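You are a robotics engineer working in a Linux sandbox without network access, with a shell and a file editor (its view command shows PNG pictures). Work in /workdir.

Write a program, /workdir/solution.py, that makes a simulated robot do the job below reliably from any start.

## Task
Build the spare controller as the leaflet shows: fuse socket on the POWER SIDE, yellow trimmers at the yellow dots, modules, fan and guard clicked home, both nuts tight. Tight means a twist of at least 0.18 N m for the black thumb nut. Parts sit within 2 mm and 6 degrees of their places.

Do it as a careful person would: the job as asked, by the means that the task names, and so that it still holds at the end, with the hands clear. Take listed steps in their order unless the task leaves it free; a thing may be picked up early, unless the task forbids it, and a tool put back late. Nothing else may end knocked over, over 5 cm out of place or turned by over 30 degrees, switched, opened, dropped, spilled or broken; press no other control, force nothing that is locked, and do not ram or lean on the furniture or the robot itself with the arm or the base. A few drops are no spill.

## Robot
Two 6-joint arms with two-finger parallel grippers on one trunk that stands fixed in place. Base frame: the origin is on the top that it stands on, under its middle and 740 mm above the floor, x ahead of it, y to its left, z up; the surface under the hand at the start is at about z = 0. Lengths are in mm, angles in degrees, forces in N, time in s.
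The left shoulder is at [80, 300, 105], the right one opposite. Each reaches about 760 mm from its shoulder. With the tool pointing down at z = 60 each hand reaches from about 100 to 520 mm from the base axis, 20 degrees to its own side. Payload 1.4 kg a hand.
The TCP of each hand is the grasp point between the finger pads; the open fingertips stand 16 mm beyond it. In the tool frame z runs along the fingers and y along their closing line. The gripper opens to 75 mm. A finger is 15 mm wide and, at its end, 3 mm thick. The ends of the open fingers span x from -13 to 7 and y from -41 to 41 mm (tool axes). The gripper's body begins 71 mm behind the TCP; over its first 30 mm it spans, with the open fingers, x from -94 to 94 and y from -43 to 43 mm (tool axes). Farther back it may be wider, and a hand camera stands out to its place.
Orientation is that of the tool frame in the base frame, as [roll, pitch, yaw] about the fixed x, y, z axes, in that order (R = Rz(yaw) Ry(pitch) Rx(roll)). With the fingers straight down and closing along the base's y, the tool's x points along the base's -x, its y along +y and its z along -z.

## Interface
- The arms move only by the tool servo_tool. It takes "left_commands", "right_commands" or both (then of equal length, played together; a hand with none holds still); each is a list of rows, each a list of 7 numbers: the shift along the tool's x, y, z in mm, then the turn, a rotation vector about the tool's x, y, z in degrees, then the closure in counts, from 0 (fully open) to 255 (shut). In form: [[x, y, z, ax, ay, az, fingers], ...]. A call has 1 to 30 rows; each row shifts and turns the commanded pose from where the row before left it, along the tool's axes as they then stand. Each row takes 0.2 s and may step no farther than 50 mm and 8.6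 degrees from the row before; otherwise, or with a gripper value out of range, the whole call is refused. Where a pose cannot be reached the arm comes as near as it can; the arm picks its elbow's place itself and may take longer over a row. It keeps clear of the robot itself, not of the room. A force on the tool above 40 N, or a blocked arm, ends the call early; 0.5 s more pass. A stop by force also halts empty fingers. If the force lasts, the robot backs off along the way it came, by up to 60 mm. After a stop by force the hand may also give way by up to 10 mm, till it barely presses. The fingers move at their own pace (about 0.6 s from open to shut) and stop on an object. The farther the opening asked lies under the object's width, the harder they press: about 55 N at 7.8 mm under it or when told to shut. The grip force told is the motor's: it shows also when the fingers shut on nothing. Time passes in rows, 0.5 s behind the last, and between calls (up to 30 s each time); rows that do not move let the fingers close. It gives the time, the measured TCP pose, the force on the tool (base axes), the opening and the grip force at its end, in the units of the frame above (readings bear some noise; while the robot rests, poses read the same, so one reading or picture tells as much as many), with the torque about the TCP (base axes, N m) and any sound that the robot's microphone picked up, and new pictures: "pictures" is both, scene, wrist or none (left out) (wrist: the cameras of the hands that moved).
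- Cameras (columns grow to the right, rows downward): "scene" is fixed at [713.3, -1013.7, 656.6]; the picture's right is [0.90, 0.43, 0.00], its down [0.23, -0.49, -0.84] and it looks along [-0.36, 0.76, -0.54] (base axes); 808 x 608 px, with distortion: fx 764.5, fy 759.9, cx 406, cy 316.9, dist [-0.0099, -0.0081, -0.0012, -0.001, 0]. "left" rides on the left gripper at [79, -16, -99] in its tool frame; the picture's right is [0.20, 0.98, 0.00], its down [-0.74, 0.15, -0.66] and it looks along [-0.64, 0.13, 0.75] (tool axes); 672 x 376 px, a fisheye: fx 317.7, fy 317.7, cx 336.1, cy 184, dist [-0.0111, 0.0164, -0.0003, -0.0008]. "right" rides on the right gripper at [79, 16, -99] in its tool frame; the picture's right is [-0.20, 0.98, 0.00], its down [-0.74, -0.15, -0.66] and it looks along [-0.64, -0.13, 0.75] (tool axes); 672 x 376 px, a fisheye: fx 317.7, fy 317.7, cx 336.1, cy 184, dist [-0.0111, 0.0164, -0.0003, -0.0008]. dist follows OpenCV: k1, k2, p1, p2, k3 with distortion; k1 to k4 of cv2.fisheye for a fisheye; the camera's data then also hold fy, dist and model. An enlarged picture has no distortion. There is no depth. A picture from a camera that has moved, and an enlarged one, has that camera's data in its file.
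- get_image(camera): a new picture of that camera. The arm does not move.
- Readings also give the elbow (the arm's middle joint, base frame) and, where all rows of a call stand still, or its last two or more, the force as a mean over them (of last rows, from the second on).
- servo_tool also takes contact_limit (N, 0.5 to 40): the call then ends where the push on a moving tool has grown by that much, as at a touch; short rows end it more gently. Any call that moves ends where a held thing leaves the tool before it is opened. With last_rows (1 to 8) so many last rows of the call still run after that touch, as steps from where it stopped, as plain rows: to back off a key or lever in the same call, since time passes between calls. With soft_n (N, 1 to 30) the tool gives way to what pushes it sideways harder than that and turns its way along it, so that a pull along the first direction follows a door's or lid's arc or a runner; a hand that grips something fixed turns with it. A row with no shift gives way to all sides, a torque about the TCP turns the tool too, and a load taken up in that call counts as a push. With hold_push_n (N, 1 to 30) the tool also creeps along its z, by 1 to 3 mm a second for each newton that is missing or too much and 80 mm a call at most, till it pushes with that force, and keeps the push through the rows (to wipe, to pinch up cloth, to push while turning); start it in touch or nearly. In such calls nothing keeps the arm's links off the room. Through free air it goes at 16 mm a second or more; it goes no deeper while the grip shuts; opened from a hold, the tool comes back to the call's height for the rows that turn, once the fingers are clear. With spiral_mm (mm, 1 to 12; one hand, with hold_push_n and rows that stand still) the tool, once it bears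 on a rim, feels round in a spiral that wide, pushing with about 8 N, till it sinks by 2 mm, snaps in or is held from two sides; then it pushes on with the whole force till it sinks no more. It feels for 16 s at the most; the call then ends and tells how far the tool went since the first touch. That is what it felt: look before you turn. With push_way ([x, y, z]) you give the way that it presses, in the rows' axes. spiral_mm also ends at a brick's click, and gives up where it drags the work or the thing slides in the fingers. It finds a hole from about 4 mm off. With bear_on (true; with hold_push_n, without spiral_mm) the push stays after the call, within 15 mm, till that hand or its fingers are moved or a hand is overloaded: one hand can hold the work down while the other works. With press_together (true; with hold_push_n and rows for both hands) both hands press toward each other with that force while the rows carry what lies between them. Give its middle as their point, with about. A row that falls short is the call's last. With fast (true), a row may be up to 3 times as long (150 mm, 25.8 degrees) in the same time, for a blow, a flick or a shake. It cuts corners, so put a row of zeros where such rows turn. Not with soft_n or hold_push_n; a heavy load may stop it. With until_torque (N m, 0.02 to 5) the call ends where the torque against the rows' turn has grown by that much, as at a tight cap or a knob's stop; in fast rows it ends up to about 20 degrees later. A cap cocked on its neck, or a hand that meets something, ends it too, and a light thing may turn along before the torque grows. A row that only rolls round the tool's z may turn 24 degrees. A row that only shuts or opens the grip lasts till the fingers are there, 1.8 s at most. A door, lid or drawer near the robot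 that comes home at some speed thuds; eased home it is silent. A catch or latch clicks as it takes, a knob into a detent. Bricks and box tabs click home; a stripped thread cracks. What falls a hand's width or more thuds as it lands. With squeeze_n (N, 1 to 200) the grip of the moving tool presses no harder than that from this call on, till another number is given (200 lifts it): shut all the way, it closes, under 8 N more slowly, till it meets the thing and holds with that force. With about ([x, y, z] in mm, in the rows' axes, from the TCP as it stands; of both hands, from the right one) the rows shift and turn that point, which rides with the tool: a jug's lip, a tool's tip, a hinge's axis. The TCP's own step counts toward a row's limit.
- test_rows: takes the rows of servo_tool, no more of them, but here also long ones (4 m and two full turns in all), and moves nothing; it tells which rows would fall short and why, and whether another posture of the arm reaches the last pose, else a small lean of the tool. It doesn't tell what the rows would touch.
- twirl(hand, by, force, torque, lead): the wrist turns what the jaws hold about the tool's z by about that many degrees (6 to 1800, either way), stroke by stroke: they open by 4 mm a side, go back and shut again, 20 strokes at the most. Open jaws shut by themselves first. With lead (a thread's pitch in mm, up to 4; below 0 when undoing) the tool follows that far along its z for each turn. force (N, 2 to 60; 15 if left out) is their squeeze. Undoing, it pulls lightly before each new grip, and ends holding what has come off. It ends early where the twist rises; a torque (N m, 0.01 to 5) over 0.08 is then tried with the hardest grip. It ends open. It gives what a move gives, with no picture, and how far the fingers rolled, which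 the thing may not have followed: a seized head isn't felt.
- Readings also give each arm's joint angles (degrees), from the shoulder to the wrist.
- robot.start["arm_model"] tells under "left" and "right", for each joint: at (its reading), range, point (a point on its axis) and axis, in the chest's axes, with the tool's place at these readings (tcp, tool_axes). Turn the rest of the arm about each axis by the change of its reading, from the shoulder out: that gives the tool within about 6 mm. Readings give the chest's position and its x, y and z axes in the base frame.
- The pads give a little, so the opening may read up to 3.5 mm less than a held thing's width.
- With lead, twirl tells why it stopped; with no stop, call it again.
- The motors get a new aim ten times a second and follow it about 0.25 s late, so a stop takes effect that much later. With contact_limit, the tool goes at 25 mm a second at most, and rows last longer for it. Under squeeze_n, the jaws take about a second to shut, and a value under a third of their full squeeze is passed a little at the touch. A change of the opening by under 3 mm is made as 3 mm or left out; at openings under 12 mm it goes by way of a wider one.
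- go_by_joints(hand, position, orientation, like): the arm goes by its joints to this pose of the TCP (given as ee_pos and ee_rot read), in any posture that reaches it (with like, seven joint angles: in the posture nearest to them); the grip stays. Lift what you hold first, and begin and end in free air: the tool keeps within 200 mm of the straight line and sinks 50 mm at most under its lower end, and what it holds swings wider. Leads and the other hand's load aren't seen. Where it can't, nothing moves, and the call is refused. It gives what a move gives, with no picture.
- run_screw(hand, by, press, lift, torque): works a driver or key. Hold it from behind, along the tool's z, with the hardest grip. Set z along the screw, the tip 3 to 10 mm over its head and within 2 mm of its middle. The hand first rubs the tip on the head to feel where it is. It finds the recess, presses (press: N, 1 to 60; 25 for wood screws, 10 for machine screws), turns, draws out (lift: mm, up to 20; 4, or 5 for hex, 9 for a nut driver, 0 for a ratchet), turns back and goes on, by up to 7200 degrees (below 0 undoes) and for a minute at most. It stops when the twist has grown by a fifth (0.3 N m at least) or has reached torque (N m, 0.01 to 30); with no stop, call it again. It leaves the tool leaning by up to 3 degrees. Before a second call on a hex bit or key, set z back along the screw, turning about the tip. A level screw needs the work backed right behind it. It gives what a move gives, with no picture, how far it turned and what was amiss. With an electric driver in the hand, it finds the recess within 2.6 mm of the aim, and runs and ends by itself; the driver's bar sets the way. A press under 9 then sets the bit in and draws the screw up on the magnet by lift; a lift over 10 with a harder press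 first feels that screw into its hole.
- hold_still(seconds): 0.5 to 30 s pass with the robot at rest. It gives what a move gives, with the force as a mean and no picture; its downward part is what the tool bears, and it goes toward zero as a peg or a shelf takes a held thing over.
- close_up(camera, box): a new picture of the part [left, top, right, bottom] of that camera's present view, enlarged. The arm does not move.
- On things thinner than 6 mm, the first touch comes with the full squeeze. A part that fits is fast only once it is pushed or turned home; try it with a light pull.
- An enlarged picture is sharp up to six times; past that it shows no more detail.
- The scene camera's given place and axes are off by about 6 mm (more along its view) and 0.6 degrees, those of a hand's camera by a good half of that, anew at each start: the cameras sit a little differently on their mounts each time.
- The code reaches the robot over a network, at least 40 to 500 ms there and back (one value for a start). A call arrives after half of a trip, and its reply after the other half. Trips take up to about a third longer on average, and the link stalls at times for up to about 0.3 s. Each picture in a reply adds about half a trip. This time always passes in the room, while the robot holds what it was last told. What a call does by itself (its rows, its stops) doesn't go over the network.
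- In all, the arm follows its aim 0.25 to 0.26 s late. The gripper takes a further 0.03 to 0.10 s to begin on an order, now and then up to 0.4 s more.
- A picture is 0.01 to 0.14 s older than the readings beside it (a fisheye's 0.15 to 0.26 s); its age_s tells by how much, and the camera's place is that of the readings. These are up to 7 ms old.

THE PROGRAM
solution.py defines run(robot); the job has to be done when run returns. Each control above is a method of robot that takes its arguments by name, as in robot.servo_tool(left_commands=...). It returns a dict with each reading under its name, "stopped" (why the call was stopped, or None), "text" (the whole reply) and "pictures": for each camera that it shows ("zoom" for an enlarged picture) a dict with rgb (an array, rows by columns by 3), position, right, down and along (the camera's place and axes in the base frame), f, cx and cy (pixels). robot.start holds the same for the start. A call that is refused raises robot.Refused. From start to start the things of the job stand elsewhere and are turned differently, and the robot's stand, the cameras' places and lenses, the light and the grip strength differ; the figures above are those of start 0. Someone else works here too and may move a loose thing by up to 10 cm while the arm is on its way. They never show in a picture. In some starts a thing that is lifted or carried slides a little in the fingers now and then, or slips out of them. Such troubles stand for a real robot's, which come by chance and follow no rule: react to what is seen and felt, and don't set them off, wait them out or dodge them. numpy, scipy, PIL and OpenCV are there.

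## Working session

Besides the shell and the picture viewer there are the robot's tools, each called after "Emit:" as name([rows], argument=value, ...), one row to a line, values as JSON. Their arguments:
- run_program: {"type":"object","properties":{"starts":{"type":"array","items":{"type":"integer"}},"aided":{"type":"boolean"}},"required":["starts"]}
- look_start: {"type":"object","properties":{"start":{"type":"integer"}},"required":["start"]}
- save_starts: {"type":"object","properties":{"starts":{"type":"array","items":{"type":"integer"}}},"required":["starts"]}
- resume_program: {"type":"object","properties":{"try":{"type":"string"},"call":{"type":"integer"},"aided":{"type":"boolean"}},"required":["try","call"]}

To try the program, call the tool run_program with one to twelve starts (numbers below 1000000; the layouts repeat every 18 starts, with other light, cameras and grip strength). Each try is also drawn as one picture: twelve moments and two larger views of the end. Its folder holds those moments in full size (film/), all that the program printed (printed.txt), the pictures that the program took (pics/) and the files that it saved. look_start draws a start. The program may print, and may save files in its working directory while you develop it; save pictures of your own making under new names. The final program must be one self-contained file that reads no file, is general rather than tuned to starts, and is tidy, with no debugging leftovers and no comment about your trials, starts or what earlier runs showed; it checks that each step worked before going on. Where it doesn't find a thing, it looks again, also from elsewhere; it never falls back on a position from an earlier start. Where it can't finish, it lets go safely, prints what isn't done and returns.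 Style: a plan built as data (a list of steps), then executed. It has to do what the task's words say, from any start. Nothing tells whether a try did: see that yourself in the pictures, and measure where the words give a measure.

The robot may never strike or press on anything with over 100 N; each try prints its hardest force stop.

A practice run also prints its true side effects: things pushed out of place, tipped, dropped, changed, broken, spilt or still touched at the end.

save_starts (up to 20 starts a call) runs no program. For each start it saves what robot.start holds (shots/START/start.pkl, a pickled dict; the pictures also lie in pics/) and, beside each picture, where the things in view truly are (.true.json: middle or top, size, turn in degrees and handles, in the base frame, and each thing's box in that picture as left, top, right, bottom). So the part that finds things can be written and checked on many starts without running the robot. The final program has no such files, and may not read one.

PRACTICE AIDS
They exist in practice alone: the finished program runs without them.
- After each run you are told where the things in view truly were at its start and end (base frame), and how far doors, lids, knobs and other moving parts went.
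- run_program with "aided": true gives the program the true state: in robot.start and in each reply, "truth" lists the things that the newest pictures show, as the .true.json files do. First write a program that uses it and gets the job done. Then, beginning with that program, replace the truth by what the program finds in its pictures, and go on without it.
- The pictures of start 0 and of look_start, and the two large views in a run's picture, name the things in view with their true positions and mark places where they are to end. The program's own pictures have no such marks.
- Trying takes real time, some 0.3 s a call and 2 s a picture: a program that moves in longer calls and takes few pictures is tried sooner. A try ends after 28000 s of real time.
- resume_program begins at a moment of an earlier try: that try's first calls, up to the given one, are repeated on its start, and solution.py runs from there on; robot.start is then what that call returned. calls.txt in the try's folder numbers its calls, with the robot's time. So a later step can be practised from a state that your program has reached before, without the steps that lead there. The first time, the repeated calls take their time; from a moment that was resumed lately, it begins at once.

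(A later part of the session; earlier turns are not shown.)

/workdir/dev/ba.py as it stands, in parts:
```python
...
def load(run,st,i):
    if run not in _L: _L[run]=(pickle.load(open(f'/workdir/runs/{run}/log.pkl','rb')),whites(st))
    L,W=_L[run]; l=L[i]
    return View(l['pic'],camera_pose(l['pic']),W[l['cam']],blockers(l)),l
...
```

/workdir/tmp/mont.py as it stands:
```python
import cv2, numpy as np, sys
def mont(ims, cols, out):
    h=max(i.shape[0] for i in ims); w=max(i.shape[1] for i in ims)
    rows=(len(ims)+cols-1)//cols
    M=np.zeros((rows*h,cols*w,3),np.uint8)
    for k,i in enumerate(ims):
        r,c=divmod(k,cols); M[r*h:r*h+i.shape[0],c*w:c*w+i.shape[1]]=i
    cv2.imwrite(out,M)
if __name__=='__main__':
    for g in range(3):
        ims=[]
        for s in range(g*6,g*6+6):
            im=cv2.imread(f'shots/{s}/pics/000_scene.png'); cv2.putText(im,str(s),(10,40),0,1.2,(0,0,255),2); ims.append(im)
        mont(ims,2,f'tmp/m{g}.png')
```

Emit:
run_program(starts=[106,107,108,109,110,111,112,113,114,115,116,117])

```text
start 106: the program ran to its end; ended at 18 s after 16 calls; force stops 0; side effects: none; picture: runs/011_start106/film.png
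truly, at the start (base frame, mm): circuit board middle [124.0, -101.0, 15.0], turned 154.0 degrees; blue hood middle [264.0, 109.0, 23.0], turned -53.0 degrees; motor driver middle [702.0, -310.0, 8.0], turned 20.0 degrees; motor driver middle [449.0, -88.0, 8.0], turned -73.0 degrees; motor driver middle [398.0, -245.0, 14.0], turned 114.0 degrees; motor driver middle [496.0, -485.0, 8.0], turned -99.0 degrees; motor driver middle [378.0, -359.0, 8.0], turned 102.0 degrees; red fuse middle [529.0, -194.0, 4.0], turned 109.0 degrees; terminal block middle [587.0, -174.0, 7.0], turned 27.0 degrees; radio module middle [430.0, -426.0, 8.0], turned -116.0 degrees; black fan middle [651.0, -252.0, 10.0], turned 22.0 degrees; white fan guard middle [759.0, -276.0, 5.0], turned -57.0 degrees; black thumb nut middle [375.0, -14.0, 8.0], turned 27.0 degrees; black thumb nut middle [504.0, -142.0, 8.0], turned 101.0 degrees; leaflet middle [606.0, 34.0, 133.0], turned -47.0 degrees; l-shaped letter middle [718.0, -562.0, 9.0], turned 125.0 degrees
truly, at the end (base frame, mm): circuit board middle [124.0, -101.0, 15.0], turned 154.0 degrees; blue hood middle [264.0, 109.0, 23.0], turned -53.0 degrees; motor driver middle [702.0, -310.0, 8.0], turned 20.0 degrees; motor driver middle [449.0, -88.0, 8.0], turned -73.0 degrees; motor driver middle [398.0, -245.0, 14.0], turned 114.0 degrees; motor driver middle [496.0, -485.0, 8.0], turned -99.0 degrees; motor driver middle [378.0, -359.0, 8.0], turned 102.0 degrees; red fuse middle [529.0, -194.0, 4.0], turned 109.0 degrees; terminal block middle [587.0, -174.0, 7.0], turned 27.0 degrees; radio module middle [430.0, -426.0, 8.0], turned -116.0 degrees; black fan middle [651.0, -252.0, 10.0], turned 22.0 degrees; white fan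 guard middle [759.0, -276.0, 5.0], turned -57.0 degrees; black thumb nut middle [375.0, -14.0, 8.0], turned 27.0 degrees; black thumb nut middle [504.0, -142.0, 8.0], turned 101.0 degrees; leaflet middle [-192.0, 558.0, 133.0], turned -45.0 degrees

start 107: the program ran to its end; ended at 13 s after 16 calls; force stops 0; side effects: none; picture: runs/011_start107/film.png
truly, at the start (base frame, mm): circuit board middle [168.0, -2.0, 20.0], turned -146.0 degrees; blue hood middle [301.0, 100.0, 23.0], turned -46.0 degrees; motor driver middle [529.0, -195.0, 8.0], turned -3.0 degrees; motor driver middle [663.0, -490.0, 8.0], turned -113.0 degrees; motor driver middle [611.0, -163.0, 8.0], turned 2.0 degrees; motor driver middle [462.0, -58.0, 8.0], turned -29.0 degrees; motor driver middle [387.0, -169.0, 12.0], turned -47.0 degrees; red fuse middle [360.0, -433.0, 4.0], turned -163.0 degrees; terminal block middle [524.0, -456.0, 7.0], turned -110.0 degrees; radio module middle [467.0, -442.0, 8.0], turned 129.0 degrees; black fan middle [614.0, -252.0, 10.0], turned -158.0 degrees; white fan guard middle [707.0, -401.0, 5.0], turned 132.0 degrees; black thumb nut middle [499.0, -150.0, 8.0], turned 140.0 degrees; black thumb nut middle [566.0, -118.0, 8.0], turned 113.0 degrees; leaflet middle [611.0, 45.0, 133.0], turned -45.0 degrees; l-shaped letter middle [718.0, -562.0, 9.0], turned 125.0 degrees
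truly, at the end (base frame, mm): circuit board middle [168.0, -2.0, 20.0], turned -146.0 degrees; blue hood middle [301.0, 100.0, 23.0], turned -46.0 degrees; motor driver middle [529.0, -195.0, 8.0], turned -3.0 degrees; motor driver middle [663.0, -490.0, 8.0], turned -113.0 degrees; motor driver middle [611.0, -163.0, 8.0], turned 2.0 degrees; motor driver middle [462.0, -58.0, 8.0], turned -29.0 degrees; motor driver middle [387.0, -169.0, 12.0], turned -47.0 degrees; red fuse middle [360.0, -433.0, 4.0], turned -163.0 degrees; terminal block middle [524.0, -456.0, 7.0], turned -110.0 degrees; radio module middle [467.0, -442.0, 8.0], turned 129.0 degrees; black fan middle [614.0, -252.0, 10.0], turned -158.0 degrees; white fan guard middle [707.0, -401.0, 5.0], turned 132.0 degrees; black thumb nut middle [499.0, -150.0, 8.0], turned 140.0 degrees; black thumb nut middle [566.0, -118.0, 8.0], turned 113.0 degrees; leaflet middle [-192.0, 558.0, 133.0], turned -45.0 degrees

start 108: the program ran to its end; ended at 20 s after 16 calls; force stops 0; side effects: none; picture: runs/011_start108/film.png
truly, at the start (base frame, mm): circuit board middle [185.0, -197.0, 10.0], turned 51.0 degrees; blue hood middle [299.0, 84.0, 23.0], turned 129.0 degrees; motor driver middle [565.0, -261.0, 8.0], turned 27.0 degrees; motor driver middle [651.0, -318.0, 8.0], turned 49.0 degrees; motor driver middle [757.0, -340.0, 8.0], turned -166.0 degrees; motor driver middle [428.0, -218.0, 12.0], turned -117.0 degrees; motor driver middle [378.0, -226.0, 12.0], turned -53.0 degrees; red fuse middle [318.0, -395.0, 4.0], turned 168.0 degrees; terminal block middle [402.0, -76.0, 7.0], turned -18.0 degrees; radio module middle [385.0, -460.0, 8.0], turned 175.0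 degrees; black fan middle [570.0, -146.0, 10.0], turned 113.0 degrees; white fan guard middle [644.0, -247.0, 5.0], turned 147.0 degrees; black thumb nut middle [465.0, -36.0, 8.0], turned -20.0 degrees; black thumb nut middle [393.0, -315.0, 8.0], turned 164.0 degrees; leaflet middle [611.0, 45.0, 133.0], turned -45.0 degrees; l-shaped letter middle [718.0, -562.0, 9.0], turned 125.0 degrees
truly, at the end (base frame, mm): circuit board middle [185.0, -197.0, 10.0], turned 51.0 degrees; blue hood middle [299.0, 84.0, 23.0], turned 129.0 degrees; motor driver middle [565.0, -261.0, 8.0], turned 27.0 degrees; motor driver middle [651.0, -318.0, 8.0], turned 49.0 degrees; motor driver middle [757.0, -340.0, 8.0], turned -166.0 degrees; motor driver middle [428.0, -218.0, 12.0], turned -117.0 degrees; motor driver middle [378.0, -226.0, 12.0], turned -53.0 degrees; red fuse middle [318.0, -395.0, 4.0], turned 168.0 degrees; terminal block middle [402.0, -76.0, 7.0], turned -18.0 degrees; radio module middle [385.0, -460.0, 8.0], turned 175.0 degrees; black fan middle [570.0, -146.0, 10.0], turned 113.0 degrees; white fan guard middle [644.0, -247.0, 5.0], turned 147.0 degrees; black thumb nut middle [465.0, -36.0, 8.0], turned -20.0 degrees; black thumb nut middle [393.0, -315.0, 8.0], turned 164.0 degrees; leaflet middle [-192.0, 558.0, 133.0], turned -45.0 degrees

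start 109: the program ran to its end; ended at 14 s after 16 calls; force stops 0; side effects: none; picture: runs/011_start109/film.png
truly, at the start (base frame, mm): circuit board middle [121.0, 44.0, 16.0], turned 129.0 degrees; blue hood middle [340.0, 220.0, 23.0], turned 20.0 degrees; motor driver middle [229.0, -155.0, 8.0], turned -111.0 degrees; motor driver middle [701.0, -306.0, 8.0], turned -30.0 degrees; motor driver middle [691.0, -411.0, 8.0], turned -97.0 degrees; motor driver middle [438.0, -394.0, 8.0], turned 47.0 degrees; motor driver middle [379.0, -267.0, 8.0], turned -31.0 degrees; red fuse middle [522.0, -237.0, 4.0], turned -82.0 degrees; terminal block middle [357.0, -172.0, 11.0], turned -19.0 degrees; radio module middle [591.0, -540.0, 8.0], turned 141.0 degrees; black fan middle [622.0, -205.0, 10.0], turned 105.0 degrees; white fan guard middle [762.0, -269.0, 5.0], turned 64.0 degrees; black thumb nut middle [451.0, -105.0, 8.0], turned 85.0 degrees; black thumb nut middle [468.0, -41.0, 8.0], turned -59.0 degrees; leaflet middle [611.0, 45.0, 133.0], turned -45.0 degrees; l-shaped letter middle [718.0, -562.0, 9.0], turned 125.0 degrees
truly, at the end (base frame, mm): circuit board middle [121.0, 44.0, 16.0], turned 129.0 degrees; blue hood middle [340.0, 220.0, 23.0], turned 20.0 degrees; motor driver middle [229.0, -155.0, 8.0], turned -111.0 degrees; motor driver middle [701.0, -306.0, 8.0], turned -30.0 degrees; motor driver middle [691.0, -411.0, 8.0], turned -97.0 degrees; motor driver middle [438.0, -394.0, 8.0], turned 47.0 degrees; motor driver middle [379.0, -267.0, 8.0], turned -31.0 degrees; red fuse middle [522.0, -237.0, 4.0], turned -82.0 degrees; terminal block middle [357.0, -172.0, 11.0], turned -19.0 degrees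; radio module middle [591.0, -540.0, 8.0], turned 141.0 degrees; black fan middle [622.0, -205.0, 10.0], turned 105.0 degrees; white fan guard middle [762.0, -269.0, 5.0], turned 64.0 degrees; black thumb nut middle [451.0, -105.0, 8.0], turned 85.0 degrees; black thumb nut middle [468.0, -41.0, 8.0], turned -59.0 degrees

start 110: the program ran to its end; ended at 14 s after 16 calls; force stops 0; side effects: none; picture: runs/011_start110/film.png
truly, at the start (base frame, mm): circuit board middle [143.0, -91.0, 16.0], turned 161.0 degrees; blue hood middle [296.0, 50.0, 23.0], turned -52.0 degrees; motor driver middle [429.0, -450.0, 8.0], turned 23.0 degrees; motor driver middle [671.0, -261.0, 8.0], turned 119.0 degrees; motor driver middle [651.0, -349.0, 8.0], turned -81.0 degrees; motor driver middle [306.0, -196.0, 8.0], turned -9.0 degrees; motor driver middle [345.0, -298.0, 8.0], turned 34.0 degrees; red fuse middle [506.0, -180.0, 4.0], turned 121.0 degrees; terminal block middle [290.0, -271.0, 7.0], turned 2.0 degrees; radio module middle [511.0, -587.0, 8.0], turned 111.0 degrees; black fan middle [635.0, -211.0, 10.0], turned -153.0 degrees; white fan guard middle [682.0, -441.0, 5.0], turned -52.0 degrees; black thumb nut middle [419.0, -53.0, 8.0], turned -29.0 degrees; black thumb nut middle [577.0, -123.0, 8.0], turned 17.0 degrees; leaflet middle [617.0, 36.0, 133.0], turned -46.0 degrees; l-shaped letter middle [718.0, -562.0, 9.0], turned 125.0 degrees
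truly, at the end (base frame, mm): circuit board middle [143.0, -91.0, 16.0], turned 161.0 degrees; blue hood middle [296.0, 50.0, 23.0], turned -52.0 degrees; motor driver middle [429.0, -450.0, 8.0], turned 23.0 degrees; motor driver middle [671.0, -261.0, 8.0], turned 119.0 degrees; motor driver middle [651.0, -349.0, 8.0], turned -81.0 degrees; motor driver middle [306.0, -196.0, 8.0], turned -9.0 degrees; motor driver middle [345.0, -298.0, 8.0], turned 34.0 degrees; red fuse middle [506.0, -180.0, 4.0], turned 121.0 degrees; terminal block middle [290.0, -271.0, 7.0], turned 2.0 degrees; radio module middle [511.0, -587.0, 8.0], turned 111.0 degrees; black fan middle [635.0, -211.0, 10.0], turned -153.0 degrees; white fan guard middle [682.0, -441.0, 5.0], turned -52.0 degrees; black thumb nut middle [419.0, -53.0, 8.0], turned -29.0 degrees; black thumb nut middle [577.0, -123.0, 8.0], turned 17.0 degrees

start 111: the program ran to its end; ended at 13 s after 16 calls; force stops 0; side effects: none; picture: runs/011_start111/film.png
truly, at the start (base frame, mm): circuit board middle [105.0, 568.0, 10.0], turned -6.0 degrees; blue hood middle [404.0, 720.0, 23.0], turned -71.0 degrees; motor driver middle [164.0, 317.0, 8.0], turned 135.0 degrees; motor driver middle [445.0, 112.0, 8.0], turned -136.0 degrees; motor driver middle [479.0, 258.0, 8.0], turned -130.0 degrees; motor driver middle [165.0, 52.0, 8.0], turned -112.0 degrees; red fuse middle [134.0, 428.0, 4.0], turned 90.0 degrees; terminal block middle [309.0, 381.0, 16.0], turned 76.0 degrees; radio module middle [182.0, 239.0, 8.0], turned -28.0 degrees; black fan middle [432.0, 337.0, 10.0], turned 70.0 degrees; white fan guard middle [389.0, 193.0, 5.0], turned 84.0 degrees; black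 thumb nut middle [433.0, 526.0, 8.0], turned -2.0 degrees; black thumb nut middle [429.0, 469.0, 8.0], turned 171.0 degrees; routed sign board middle [295.0, -400.0, 9.0], turned -90.0 degrees; o-shaped letter middle [430.0, -135.0, 9.0], turned -70.0 degrees; e-shaped letter middle [345.0, -135.0, 9.0], turned -115.0 degrees
truly, at the end (base frame, mm): circuit board middle [105.0, 568.0, 10.0], turned -6.0 degrees; blue hood middle [404.0, 720.0, 23.0], turned -71.0 degrees; motor driver middle [164.0, 317.0, 8.0], turned 135.0 degrees; motor driver middle [445.0, 112.0, 8.0], turned -136.0 degrees; motor driver middle [479.0, 258.0, 8.0], turned -130.0 degrees; motor driver middle [137.0, 254.0, 8.0], turned 169.0 degrees; red fuse middle [134.0, 428.0, 4.0], turned 90.0 degrees; terminal block middle [309.0, 381.0, 16.0], turned 76.0 degrees; radio module middle [182.0, 239.0, 8.0], turned -28.0 degrees; black fan middle [432.0, 337.0, 10.0], turned 70.0 degrees; white fan guard middle [389.0, 193.0, 5.0], turned 84.0 degrees; black thumb nut middle [433.0, 526.0, 8.0], turned -2.0 degrees; black thumb nut middle [429.0, 469.0, 8.0], turned 171.0 degrees

start 112: the program ran to its end; ended at 14 s after 16 calls; force stops 0; side effects: none; picture: runs/011_start112/film.png
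truly, at the start (base frame, mm): circuit board middle [188.0, 641.0, 17.0], turned -11.0 degrees; blue hood middle [478.0, 805.0, 23.0], turned -124.0 degrees; motor driver middle [468.0, 49.0, 8.0], turned 97.0 degrees; motor driver middle [395.0, 161.0, 8.0], turned 31.0 degrees; motor driver middle [459.0, 431.0, 8.0], turned 134.0 degrees; motor driver middle [451.0, 149.0, 8.0], turned -44.0 degrees; motor driver middle [266.0, 443.0, 14.0], turned -23.0 degrees; red fuse middle [177.0, 248.0, 4.0], turned 36.0 degrees; terminal block middle [406.0, 415.0, 7.0], turned 132.0 degrees; black fan middle [381.0, 252.0, 10.0], turned 121.0 degrees; white fan guard middle [489.0, 165.0, 5.0], turned -79.0 degrees; black thumb nut middle [342.0, 636.0, 8.0], turned 79.0 degrees; black thumb nut middle [448.0, 310.0, 8.0], turned -173.0 degrees; routed sign board middle [295.0, -400.0, 9.0], turned -90.0 degrees; o-shaped letter middle [430.0, -135.0, 9.0], turned -70.0 degrees; e-shaped letter middle [345.0, -135.0, 9.0], turned -115.0 degrees
truly, at the end (base frame, mm): circuit board middle [188.0, 641.0, 17.0], turned -11.0 degrees; blue hood middle [478.0, 805.0, 23.0], turned -124.0 degrees; motor driver middle [468.0, 49.0, 8.0], turned 97.0 degrees; motor driver middle [395.0, 161.0, 8.0], turned 31.0 degrees; motor driver middle [459.0, 431.0, 8.0], turned 134.0 degrees; motor driver middle [451.0, 149.0, 8.0], turned -44.0 degrees; motor driver middle [266.0, 443.0, 14.0], turned -23.0 degrees; red fuse middle [177.0, 248.0, 4.0], turned 36.0 degrees; terminal block middle [406.0, 415.0, 7.0], turned 132.0 degrees; radio module middle [150.0, 176.0, 8.0], turned 127.0 degrees; black fan middle [381.0, 252.0, 10.0], turned 121.0 degrees; white fan guard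 middle [489.0, 165.0, 5.0], turned -79.0 degrees; black thumb nut middle [342.0, 636.0, 8.0], turned 79.0 degrees; black thumb nut middle [448.0, 310.0, 8.0], turned -173.0 degrees

start 113: the program ran to its end; ended at 17 s after 16 calls; force stops 0; side effects: none; picture: runs/011_start113/film.png
truly, at the start (base frame, mm): circuit board middle [264.0, 391.0, 16.0], turned 106.0 degrees; blue hood middle [475.0, 376.0, 23.0], turned 6.0 degrees; motor driver middle [126.0, -244.0, 8.0], turned -168.0 degrees; motor driver middle [192.0, 124.0, 8.0], turned -67.0 degrees; motor driver middle [574.0, -273.0, 8.0], turned -57.0 degrees; motor driver middle [145.0, -20.0, 8.0], turned -90.0 degrees; motor driver middle [570.0, -200.0, 8.0], turned -74.0 degrees; red fuse middle [204.0, -108.0, 4.0], turned 108.0 degrees; terminal block middle [309.0, -318.0, 7.0], turned -177.0 degrees; radio module middle [153.0, -183.0, 8.0], turned -106.0 degrees; black fan middle [453.0, -76.0, 10.0], turned -30.0 degrees; white fan guard middle [402.0, -179.0, 5.0], turned 89.0 degrees; black thumb nut middle [395.0, 165.0, 8.0], turned 166.0 degrees; black thumb nut middle [392.0, 74.0, 8.0], turned -78.0 degrees; t-shaped letter middle [345.0, -455.0, 9.0], turned 175.0 degrees; l-shaped letter middle [260.0, -455.0, 9.0], turned 80.0 degrees
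truly, at the end (base frame, mm): circuit board middle [264.0, 391.0, 16.0], turned 106.0 degrees; blue hood middle [475.0, 376.0, 23.0], turned 6.0 degrees; motor driver middle [126.0, -244.0, 8.0], turned -168.0 degrees; motor driver middle [192.0, 124.0, 8.0], turned -67.0 degrees; motor driver middle [574.0, -273.0, 8.0], turned -57.0 degrees; motor driver middle [145.0, -20.0, 8.0], turned -90.0 degrees; motor driver middle [570.0, -200.0, 8.0], turned -74.0 degrees; red fuse middle [204.0, -108.0, 4.0], turned 108.0 degrees; terminal block middle [309.0, -318.0, 7.0], turned -177.0 degrees; radio module middle [153.0, -183.0, 8.0], turned -106.0 degrees; black fan middle [453.0, -76.0, 10.0], turned -30.0 degrees; white fan guard middle [402.0, -179.0, 5.0], turned 89.0 degrees; black thumb nut middle [395.0, 165.0, 8.0], turned 166.0 degrees; black thumb nut middle [392.0, 74.0, 8.0], turned -78.0 degrees; orange cable clip middle [65.0, 695.0, 13.0], turned -90.0 degrees; end switch middle [135.0, 695.0, 12.0], turned -90.0 degrees

start 114: the program ran to its end; ended at 15 s after 16 calls; force stops 0; side effects: none; picture: runs/011_start114/film.png
truly, at the start (base frame, mm): circuit board middle [159.0, 655.0, 10.0], turned -82.0 degrees; blue hood middle [414.0, 862.0, 23.0], turned 74.0 degrees; motor driver middle [419.0, 338.0, 8.0], turned 144.0 degrees; motor driver middle [378.0, 264.0, 8.0], turned -99.0 degrees; motor driver middle [383.0, 555.0, 8.0], turned -51.0 degrees; motor driver middle [280.0, 500.0, 12.0], turned 84.0 degrees; motor driver middle [373.0, 139.0, 8.0], turned -50.0 degrees; red fuse middle [104.0, 430.0, 4.0], turned 59.0 degrees; terminal block middle [465.0, 621.0, 7.0], turned -151.0 degrees;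 radio module middle [205.0, 180.0, 8.0], turned 169.0 degrees; black fan middle [376.0, 419.0, 10.0], turned -69.0 degrees; white fan guard middle [478.0, 200.0, 5.0], turned 88.0 degrees; black thumb nut middle [389.0, 613.0, 8.0], turned 41.0 degrees; black thumb nut middle [474.0, 510.0, 8.0], turned 98.0 degrees; routed sign board middle [295.0, -300.0, 9.0], turned -90.0 degrees; leaflet middle [599.0, -300.0, 133.0], turned -90.0 degrees
truly, at the end (base frame, mm): circuit board middle [159.0, 655.0, 10.0], turned -82.0 degrees; blue hood middle [414.0, 862.0, 23.0], turned 74.0 degrees; motor driver middle [419.0, 338.0, 8.0], turned 144.0 degrees; motor driver middle [378.0, 264.0, 8.0], turned -99.0 degrees; motor driver middle [383.0, 555.0, 8.0], turned -51.0 degrees; motor driver middle [280.0, 500.0, 12.0], turned 84.0 degrees; motor driver middle [373.0, 139.0, 8.0], turned -50.0 degrees; red fuse middle [104.0, 430.0, 4.0], turned 59.0 degrees; terminal block middle [465.0, 621.0, 7.0], turned -151.0 degrees; radio module middle [205.0, 180.0, 8.0], turned 169.0 degrees; black fan middle [376.0, 419.0, 10.0], turned -69.0 degrees; white fan guard middle [478.0, 200.0, 5.0], turned 88.0 degrees; black thumb nut middle [389.0, 613.0, 8.0], turned 41.0 degrees; black thumb nut middle [474.0, 510.0, 8.0], turned 98.0 degrees

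start 115: the program ran to its end; ended at 15 s after 16 calls; force stops 0; side effects: none; picture: runs/011_start115/film.png
truly, at the start (base frame, mm): circuit board middle [232.0, -125.0, 17.0], turned 49.0 degrees; blue hood middle [255.0, 108.0, 23.0], turned -36.0 degrees; motor driver middle [416.0, -381.0, 8.0], turned -131.0 degrees; motor driver middle [357.0, -47.0, 8.0], turned 162.0 degrees; motor driver middle [586.0, -513.0, 8.0], turned 84.0 degrees; motor driver middle [301.0, -241.0, 8.0], turned 32.0 degrees; motor driver middle [437.0, -274.0, 8.0], turned 153.0 degrees; red fuse middle [321.0, -370.0, 4.0], turned -21.0 degrees; terminal block middle [529.0, -529.0, 7.0], turned -142.0 degrees; radio module middle [632.0, -188.0, 8.0], turned -122.0 degrees; black fan middle [717.0, -217.0, 10.0], turned -34.0 degrees; white fan guard middle [719.0, -406.0, 5.0], turned -142.0 degrees; black thumb nut middle [427.0, 28.0, 8.0], turned 82.0 degrees; black thumb nut middle [548.0, -252.0, 8.0], turned 169.0 degrees; leaflet middle [611.0, 45.0, 133.0], turned -45.0 degrees; l-shaped letter middle [718.0, -562.0, 9.0], turned 125.0 degrees
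truly, at the end (base frame, mm): circuit board middle [232.0, -125.0, 17.0], turned 49.0 degrees; blue hood middle [255.0, 108.0, 23.0], turned -36.0 degrees; motor driver middle [416.0, -381.0, 8.0], turned -131.0 degrees; motor driver middle [357.0, -47.0, 8.0], turned 162.0 degrees; motor driver middle [586.0, -513.0, 8.0], turned 84.0 degrees; motor driver middle [301.0, -241.0, 8.0], turned 32.0 degrees; motor driver middle [437.0, -274.0, 8.0], turned 153.0 degrees; red fuse middle [321.0, -370.0, 4.0], turned -21.0 degrees; terminal block middle [529.0, -529.0, 7.0], turned -142.0 degrees; radio module middle [632.0, -188.0, 8.0], turned -122.0 degrees; black fan middle [717.0, -217.0, 10.0], turned -34.0 degrees; white fan guard middle [719.0, -406.0, 5.0], turned -142.0 degrees; black thumb nut middle [427.0, 28.0, 8.0], turned 82.0 degrees; black thumb nut middle [548.0, -252.0, 8.0], turned 169.0 degrees; leaflet middle [-192.0, 558.0, 133.0], turned -45.0 degrees

start 116: the program ran to its end; ended at 14 s after 16 calls; force stops 0; side effects: none; picture: runs/011_start116/film.png
truly, at the start (base frame, mm): circuit board middle [176.0, -143.0, 10.0], turned 172.0 degrees; blue hood middle [323.0, 38.0, 23.0], turned -42.0 degrees; motor driver middle [665.0, -216.0, 8.0], turned -120.0 degrees; motor driver middle [502.0, -249.0, 8.0], turned 70.0 degrees; motor driver middle [495.0, -444.0, 8.0], turned -164.0 degrees; motor driver middle [386.0, -138.0, 12.0], turned -54.0 degrees; motor driver middle [448.0, -104.0, 8.0], turned 122.0 degrees; red fuse middle [382.0, -368.0, 4.0], turned 6.0 degrees; terminal block middle [715.0, -301.0, 7.0], turned -134.0 degrees; radio module middle [742.0, -390.0, 8.0], turned 60.0 degrees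; black fan middle [580.0, -218.0, 10.0], turned 136.0 degrees; white fan guard middle [739.0, -186.0, 5.0], turned -134.0 degrees; black thumb nut middle [407.0, -52.0, 8.0], turned 1.0 degrees; black thumb nut middle [495.0, -73.0, 8.0], turned 8.0 degrees; leaflet middle [577.0, 59.0, 133.0], turned -46.0 degrees; l-shaped letter middle [718.0, -562.0, 9.0], turned 125.0 degrees
truly, at the end (base frame, mm): circuit board middle [176.0, -143.0, 10.0], turned 172.0 degrees; blue hood middle [323.0, 38.0, 23.0], turned -42.0 degrees; motor driver middle [665.0, -216.0, 8.0], turned -120.0 degrees; motor driver middle [502.0, -249.0, 8.0], turned 70.0 degrees; motor driver middle [495.0, -444.0, 8.0], turned -164.0 degrees; motor driver middle [386.0, -138.0, 12.0], turned -54.0 degrees; motor driver middle [448.0, -104.0, 8.0], turned 122.0 degrees; red fuse middle [382.0, -368.0, 4.0], turned 6.0 degrees; terminal block middle [715.0, -301.0, 7.0], turned -134.0 degrees; radio module middle [742.0, -390.0, 8.0], turned 60.0 degrees; black fan middle [580.0, -218.0, 10.0], turned 136.0 degrees; white fan guard middle [739.0, -186.0, 5.0], turned -134.0 degrees; black thumb nut middle [407.0, -52.0, 8.0], turned 1.0 degrees; black thumb nut middle [495.0, -73.0, 8.0], turned 8.0 degrees

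start 117: the program ran to its end; ended at 16 s after 16 calls; force stops 0; side effects: none; picture: runs/011_start117/film.png
truly, at the start (base frame, mm): circuit board middle [159.0, -36.0, 18.0], turned 39.0 degrees; blue hood middle [330.0, 50.0, 23.0], turned -34.0 degrees; motor driver middle [432.0, -187.0, 12.0], turned -52.0 degrees; motor driver middle [380.0, -466.0, 8.0], turned -111.0 degrees; motor driver middle [512.0, -147.0, 8.0], turned 26.0 degrees; motor driver middle [713.0, -262.0, 8.0], turned 55.0 degrees; motor driver middle [275.0, -187.0, 8.0], turned 172.0 degrees; red fuse middle [338.0, -276.0, 4.0], turned 113.0 degrees; terminal block middle [639.0, -260.0, 7.0], turned 146.0 degrees; radio module middle [570.0, -276.0, 8.0], turned -124.0 degrees; black fan middle [592.0, -168.0, 10.0], turned 176.0 degrees; white fan guard middle [660.0, -321.0, 5.0], turned -57.0 degrees; black thumb nut middle [447.0, -113.0, 8.0], turned -134.0 degrees; black thumb nut middle [524.0, -69.0, 8.0], turned 89.0 degrees; leaflet middle [611.0, 45.0, 133.0], turned -45.0 degrees; l-shaped letter middle [718.0, -562.0, 9.0], turned 125.0 degrees
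truly, at the end (base frame, mm): circuit board middle [159.0, -36.0, 18.0], turned 39.0 degrees; blue hood middle [330.0, 50.0, 23.0], turned -34.0 degrees; motor driver middle [432.0, -187.0, 12.0], turned -52.0 degrees; motor driver middle [380.0, -466.0, 8.0], turned -111.0 degrees; motor driver middle [512.0, -147.0, 8.0], turned 26.0 degrees; motor driver middle [713.0, -262.0, 8.0], turned 55.0 degrees; motor driver middle [275.0, -187.0, 8.0], turned 172.0 degrees; red fuse middle [338.0, -276.0, 4.0], turned 113.0 degrees; terminal block middle [639.0, -260.0, 7.0], turned 146.0 degrees; radio module middle [570.0, -276.0, 8.0], turned -124.0 degrees; black fan middle [592.0, -168.0, 10.0], turned 176.0 degrees; white fan guard middle [660.0, -321.0, 5.0], turned -57.0 degrees; black thumb nut middle [447.0, -113.0, 8.0], turned -134.0 degrees; black thumb nut middle [524.0, -69.0, 8.0], turned 89.0 degrees; leaflet middle [-192.0, 558.0, 133.0], turned -45.0 degrees
```

```bash
cd /workdir && python - <<'EOF'
import pickle,cv2,numpy as np,sys,glob
sys.path.insert(0,'tmp')
from mont import mont
ims=[]
for s in range(100,118):
    d=pickle.load(open(glob.glob(f'runs/01[01]_start{s}/survey.pkl')[0],'rb')); im=cv2.resize(d['scene']['rgb'][...,::-1],None,fx=.5,fy=.5,interpolation=cv2.INTER_AREA)
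    cv2.putText(im,f"{s} L{s%18}",(3,14),0,.5,(0,0,255),1); ims.append(im)
mont(ims,5,'tmp/a.png')
EOF
```

```text
(no output)
```

View /workdir/tmp/a.png

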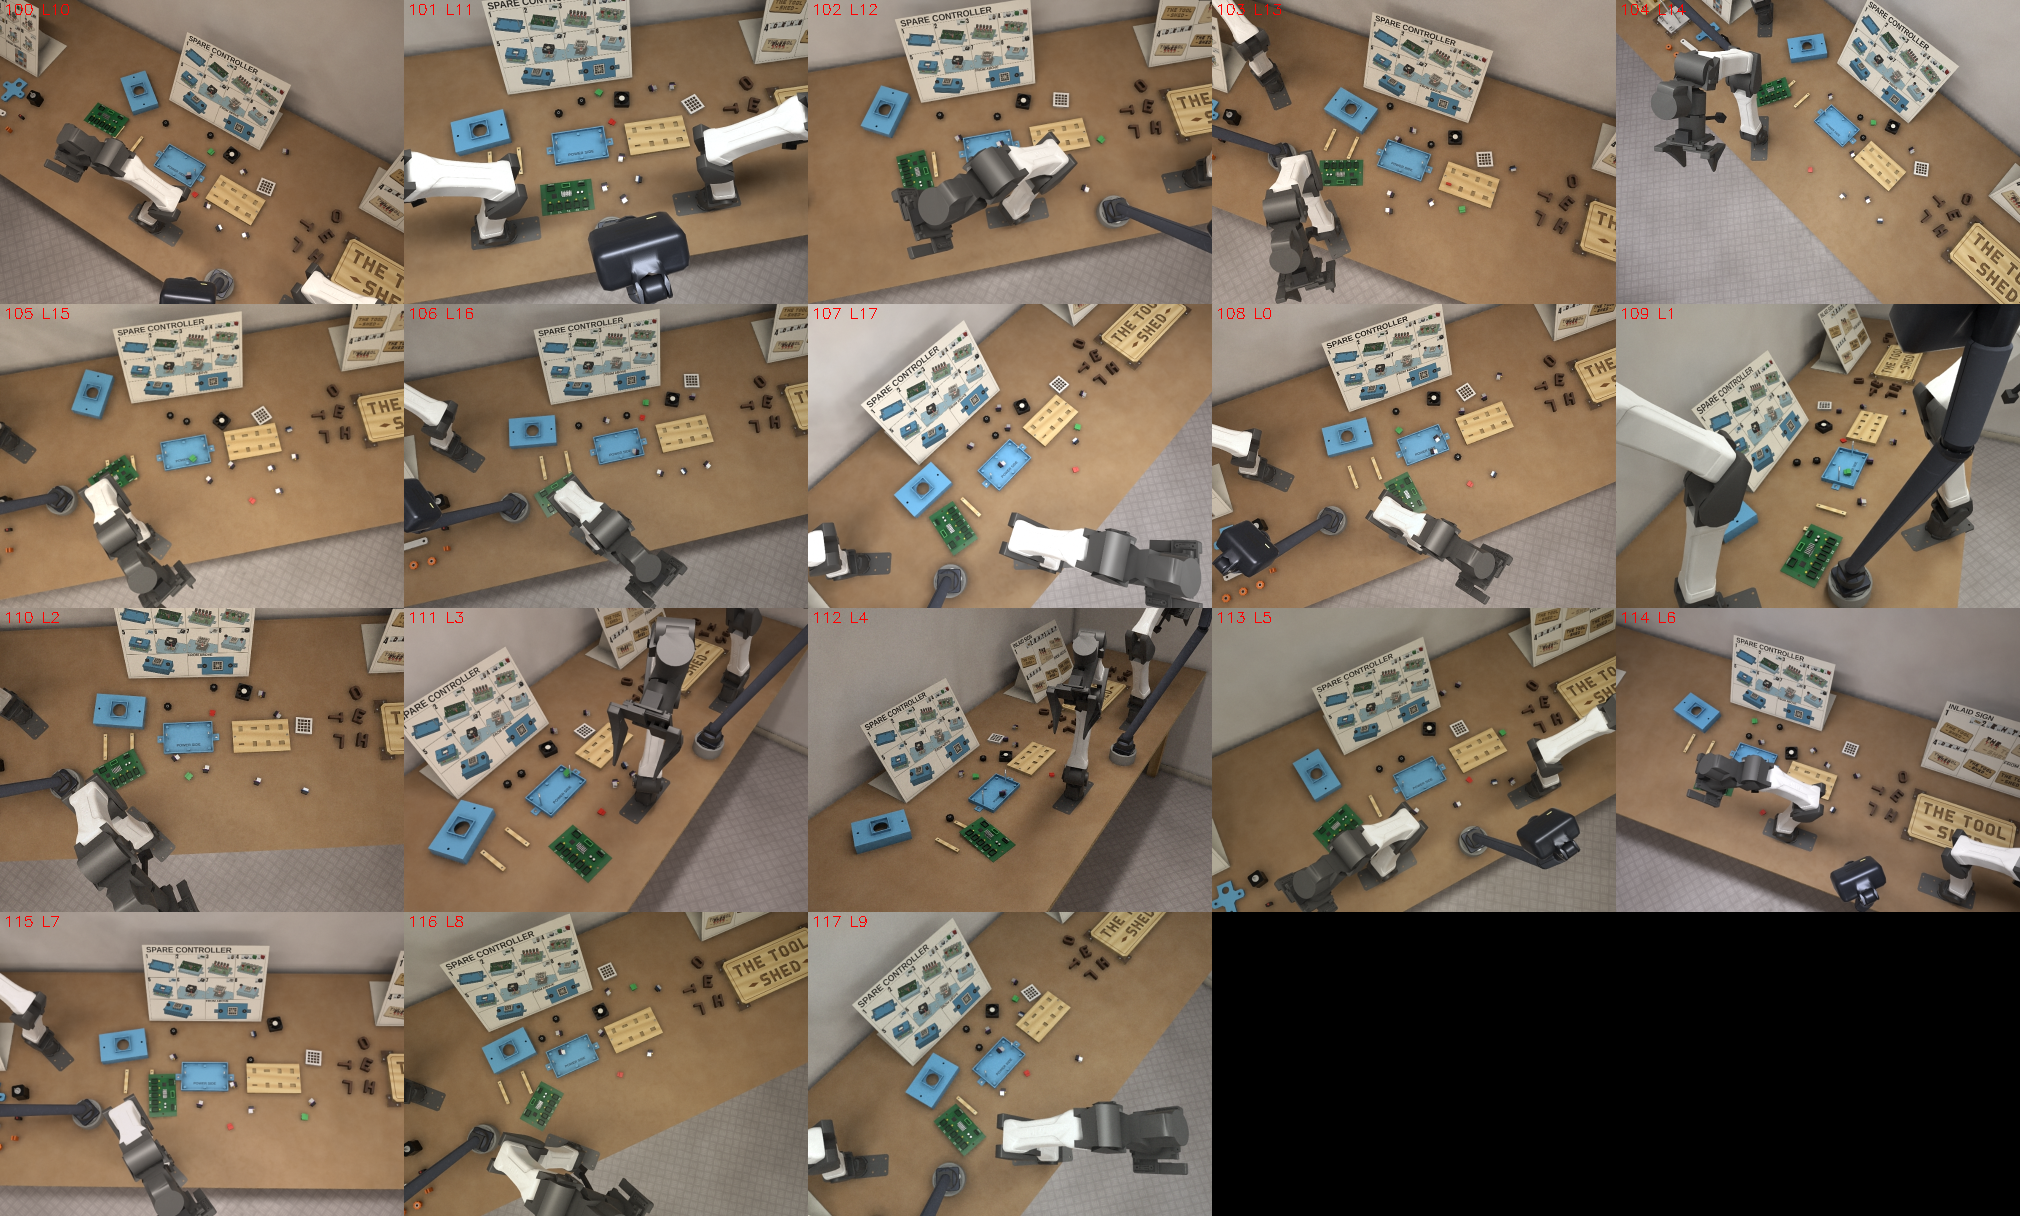

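```bash
cd /workdir; ls -la src dev tmp | head -100; wc -l src/*
```

```text
dev:
total 44
drwxr-xr-x 3 agent agent 4096 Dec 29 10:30 .
drwxr-xr-x 9 agent agent 4096 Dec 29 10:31 ..
drwxr-xr-x 2 agent agent 4096 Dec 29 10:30 __pycache__
-rw-r--r-- 1 agent agent 3171 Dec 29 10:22 ba.py
-rw-r--r-- 1 agent agent 1630 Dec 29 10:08 fit1.py
-rw-r--r-- 1 agent agent 1744 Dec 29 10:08 lib.py
-rw-r--r-- 1 agent agent 4946 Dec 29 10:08 models.py
-rw-r--r-- 1 agent agent  363 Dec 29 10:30 rec.py
-rw-r--r-- 1 agent agent 4818 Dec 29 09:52 xlib.py

src:
total 56
drwxr-xr-x 2 agent agent  4096 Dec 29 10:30 .
drwxr-xr-x 9 agent agent  4096 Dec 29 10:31 ..
-rw-r--r-- 1 agent agent  2140 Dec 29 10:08 a_head.py
-rw-r--r-- 1 agent agent  5699 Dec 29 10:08 b_shape.py
-rw-r--r-- 1 agent agent  5783 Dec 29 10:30 c_parts.py
-rw-r--r-- 1 agent agent 12701 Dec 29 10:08 d_view.py
-rw-r--r-- 1 agent agent  8327 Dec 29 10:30 e_arm.py

tmp:
total 17132
drwxr-xr-x 2 agent agent    4096 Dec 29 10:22 .
drwxr-xr-x 9 agent agent    4096 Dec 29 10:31 ..
-rw-r--r-- 1 agent agent 3493736 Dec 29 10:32 a.png
-rw-r--r-- 1 agent agent  806281 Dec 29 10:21 b.png
-rw-r--r-- 1 agent agent     970 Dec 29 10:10 b1.py
-rw-r--r-- 1 agent agent    1513 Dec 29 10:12 b2.py
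-rw-r--r-- 1 agent agent    1028 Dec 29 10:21 b3.py
-rw-r--r-- 1 agent agent    2386 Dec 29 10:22 b4.py
-rw-r--r-- 1 agent agent   11291 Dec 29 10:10 ba_base.pkl
-rw-r--r-- 1 agent agent    4609 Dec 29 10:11 ba_board.pkl
-rw-r--r-- 1 agent agent    3528 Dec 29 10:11 ba_driver.pkl
-rw-r--r-- 1 agent agent    1982 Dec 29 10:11 ba_fan.pkl
-rw-r--r-- 1 agent agent    1327 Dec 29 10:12 ba_fuse.pkl
-rw-r--r-- 1 agent agent    2003 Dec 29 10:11 ba_guard.pkl
-rw-r--r-- 1 agent agent    2417 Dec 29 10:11 ba_hood.pkl
-rw-r--r-- 1 agent agent    2366 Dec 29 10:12 ba_nut.pkl
-rw-r--r-- 1 agent agent    1368 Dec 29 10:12 ba_term.pkl
-rw-r--r-- 1 agent agent    1693 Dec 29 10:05 c1.py
-rw-r--r-- 1 agent agent    1915 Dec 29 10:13 e1.py
-rw-r--r-- 1 agent agent     420 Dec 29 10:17 f1.py
-rw-r--r-- 1 agent agent     967 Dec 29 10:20 f2.py
-rw-r--r-- 1 agent agent   16365 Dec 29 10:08 fit1.pkl
-rw-r--r-- 1 agent agent     895 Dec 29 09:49 kin0.py
-rw-r--r-- 1 agent agent     490 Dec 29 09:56 lv.py
-rw-r--r-- 1 agent agent 4620311 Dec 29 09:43 m0.png
-rw-r--r-- 1 agent agent 4115208 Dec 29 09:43 m1.png
-rw-r--r-- 1 agent agent 4363419 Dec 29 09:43 m2.png
-rw-r--r-- 1 agent agent     444 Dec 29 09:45 mm.py
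-rw-r--r-- 1 agent agent     582 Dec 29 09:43 mont.py
-rw-r--r-- 1 agent agent     257 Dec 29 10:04 r2.py
-rw-r--r-- 1 agent agent    2178 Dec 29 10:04 r3.py
-rw-r--r-- 1 agent agent    1526 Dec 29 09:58 rect.py
   76 src/a_head.py
  123 src/b_shape.py
  117 src/c_parts.py
  235 src/d_view.py
  177 src/e_arm.py
  728 total
```

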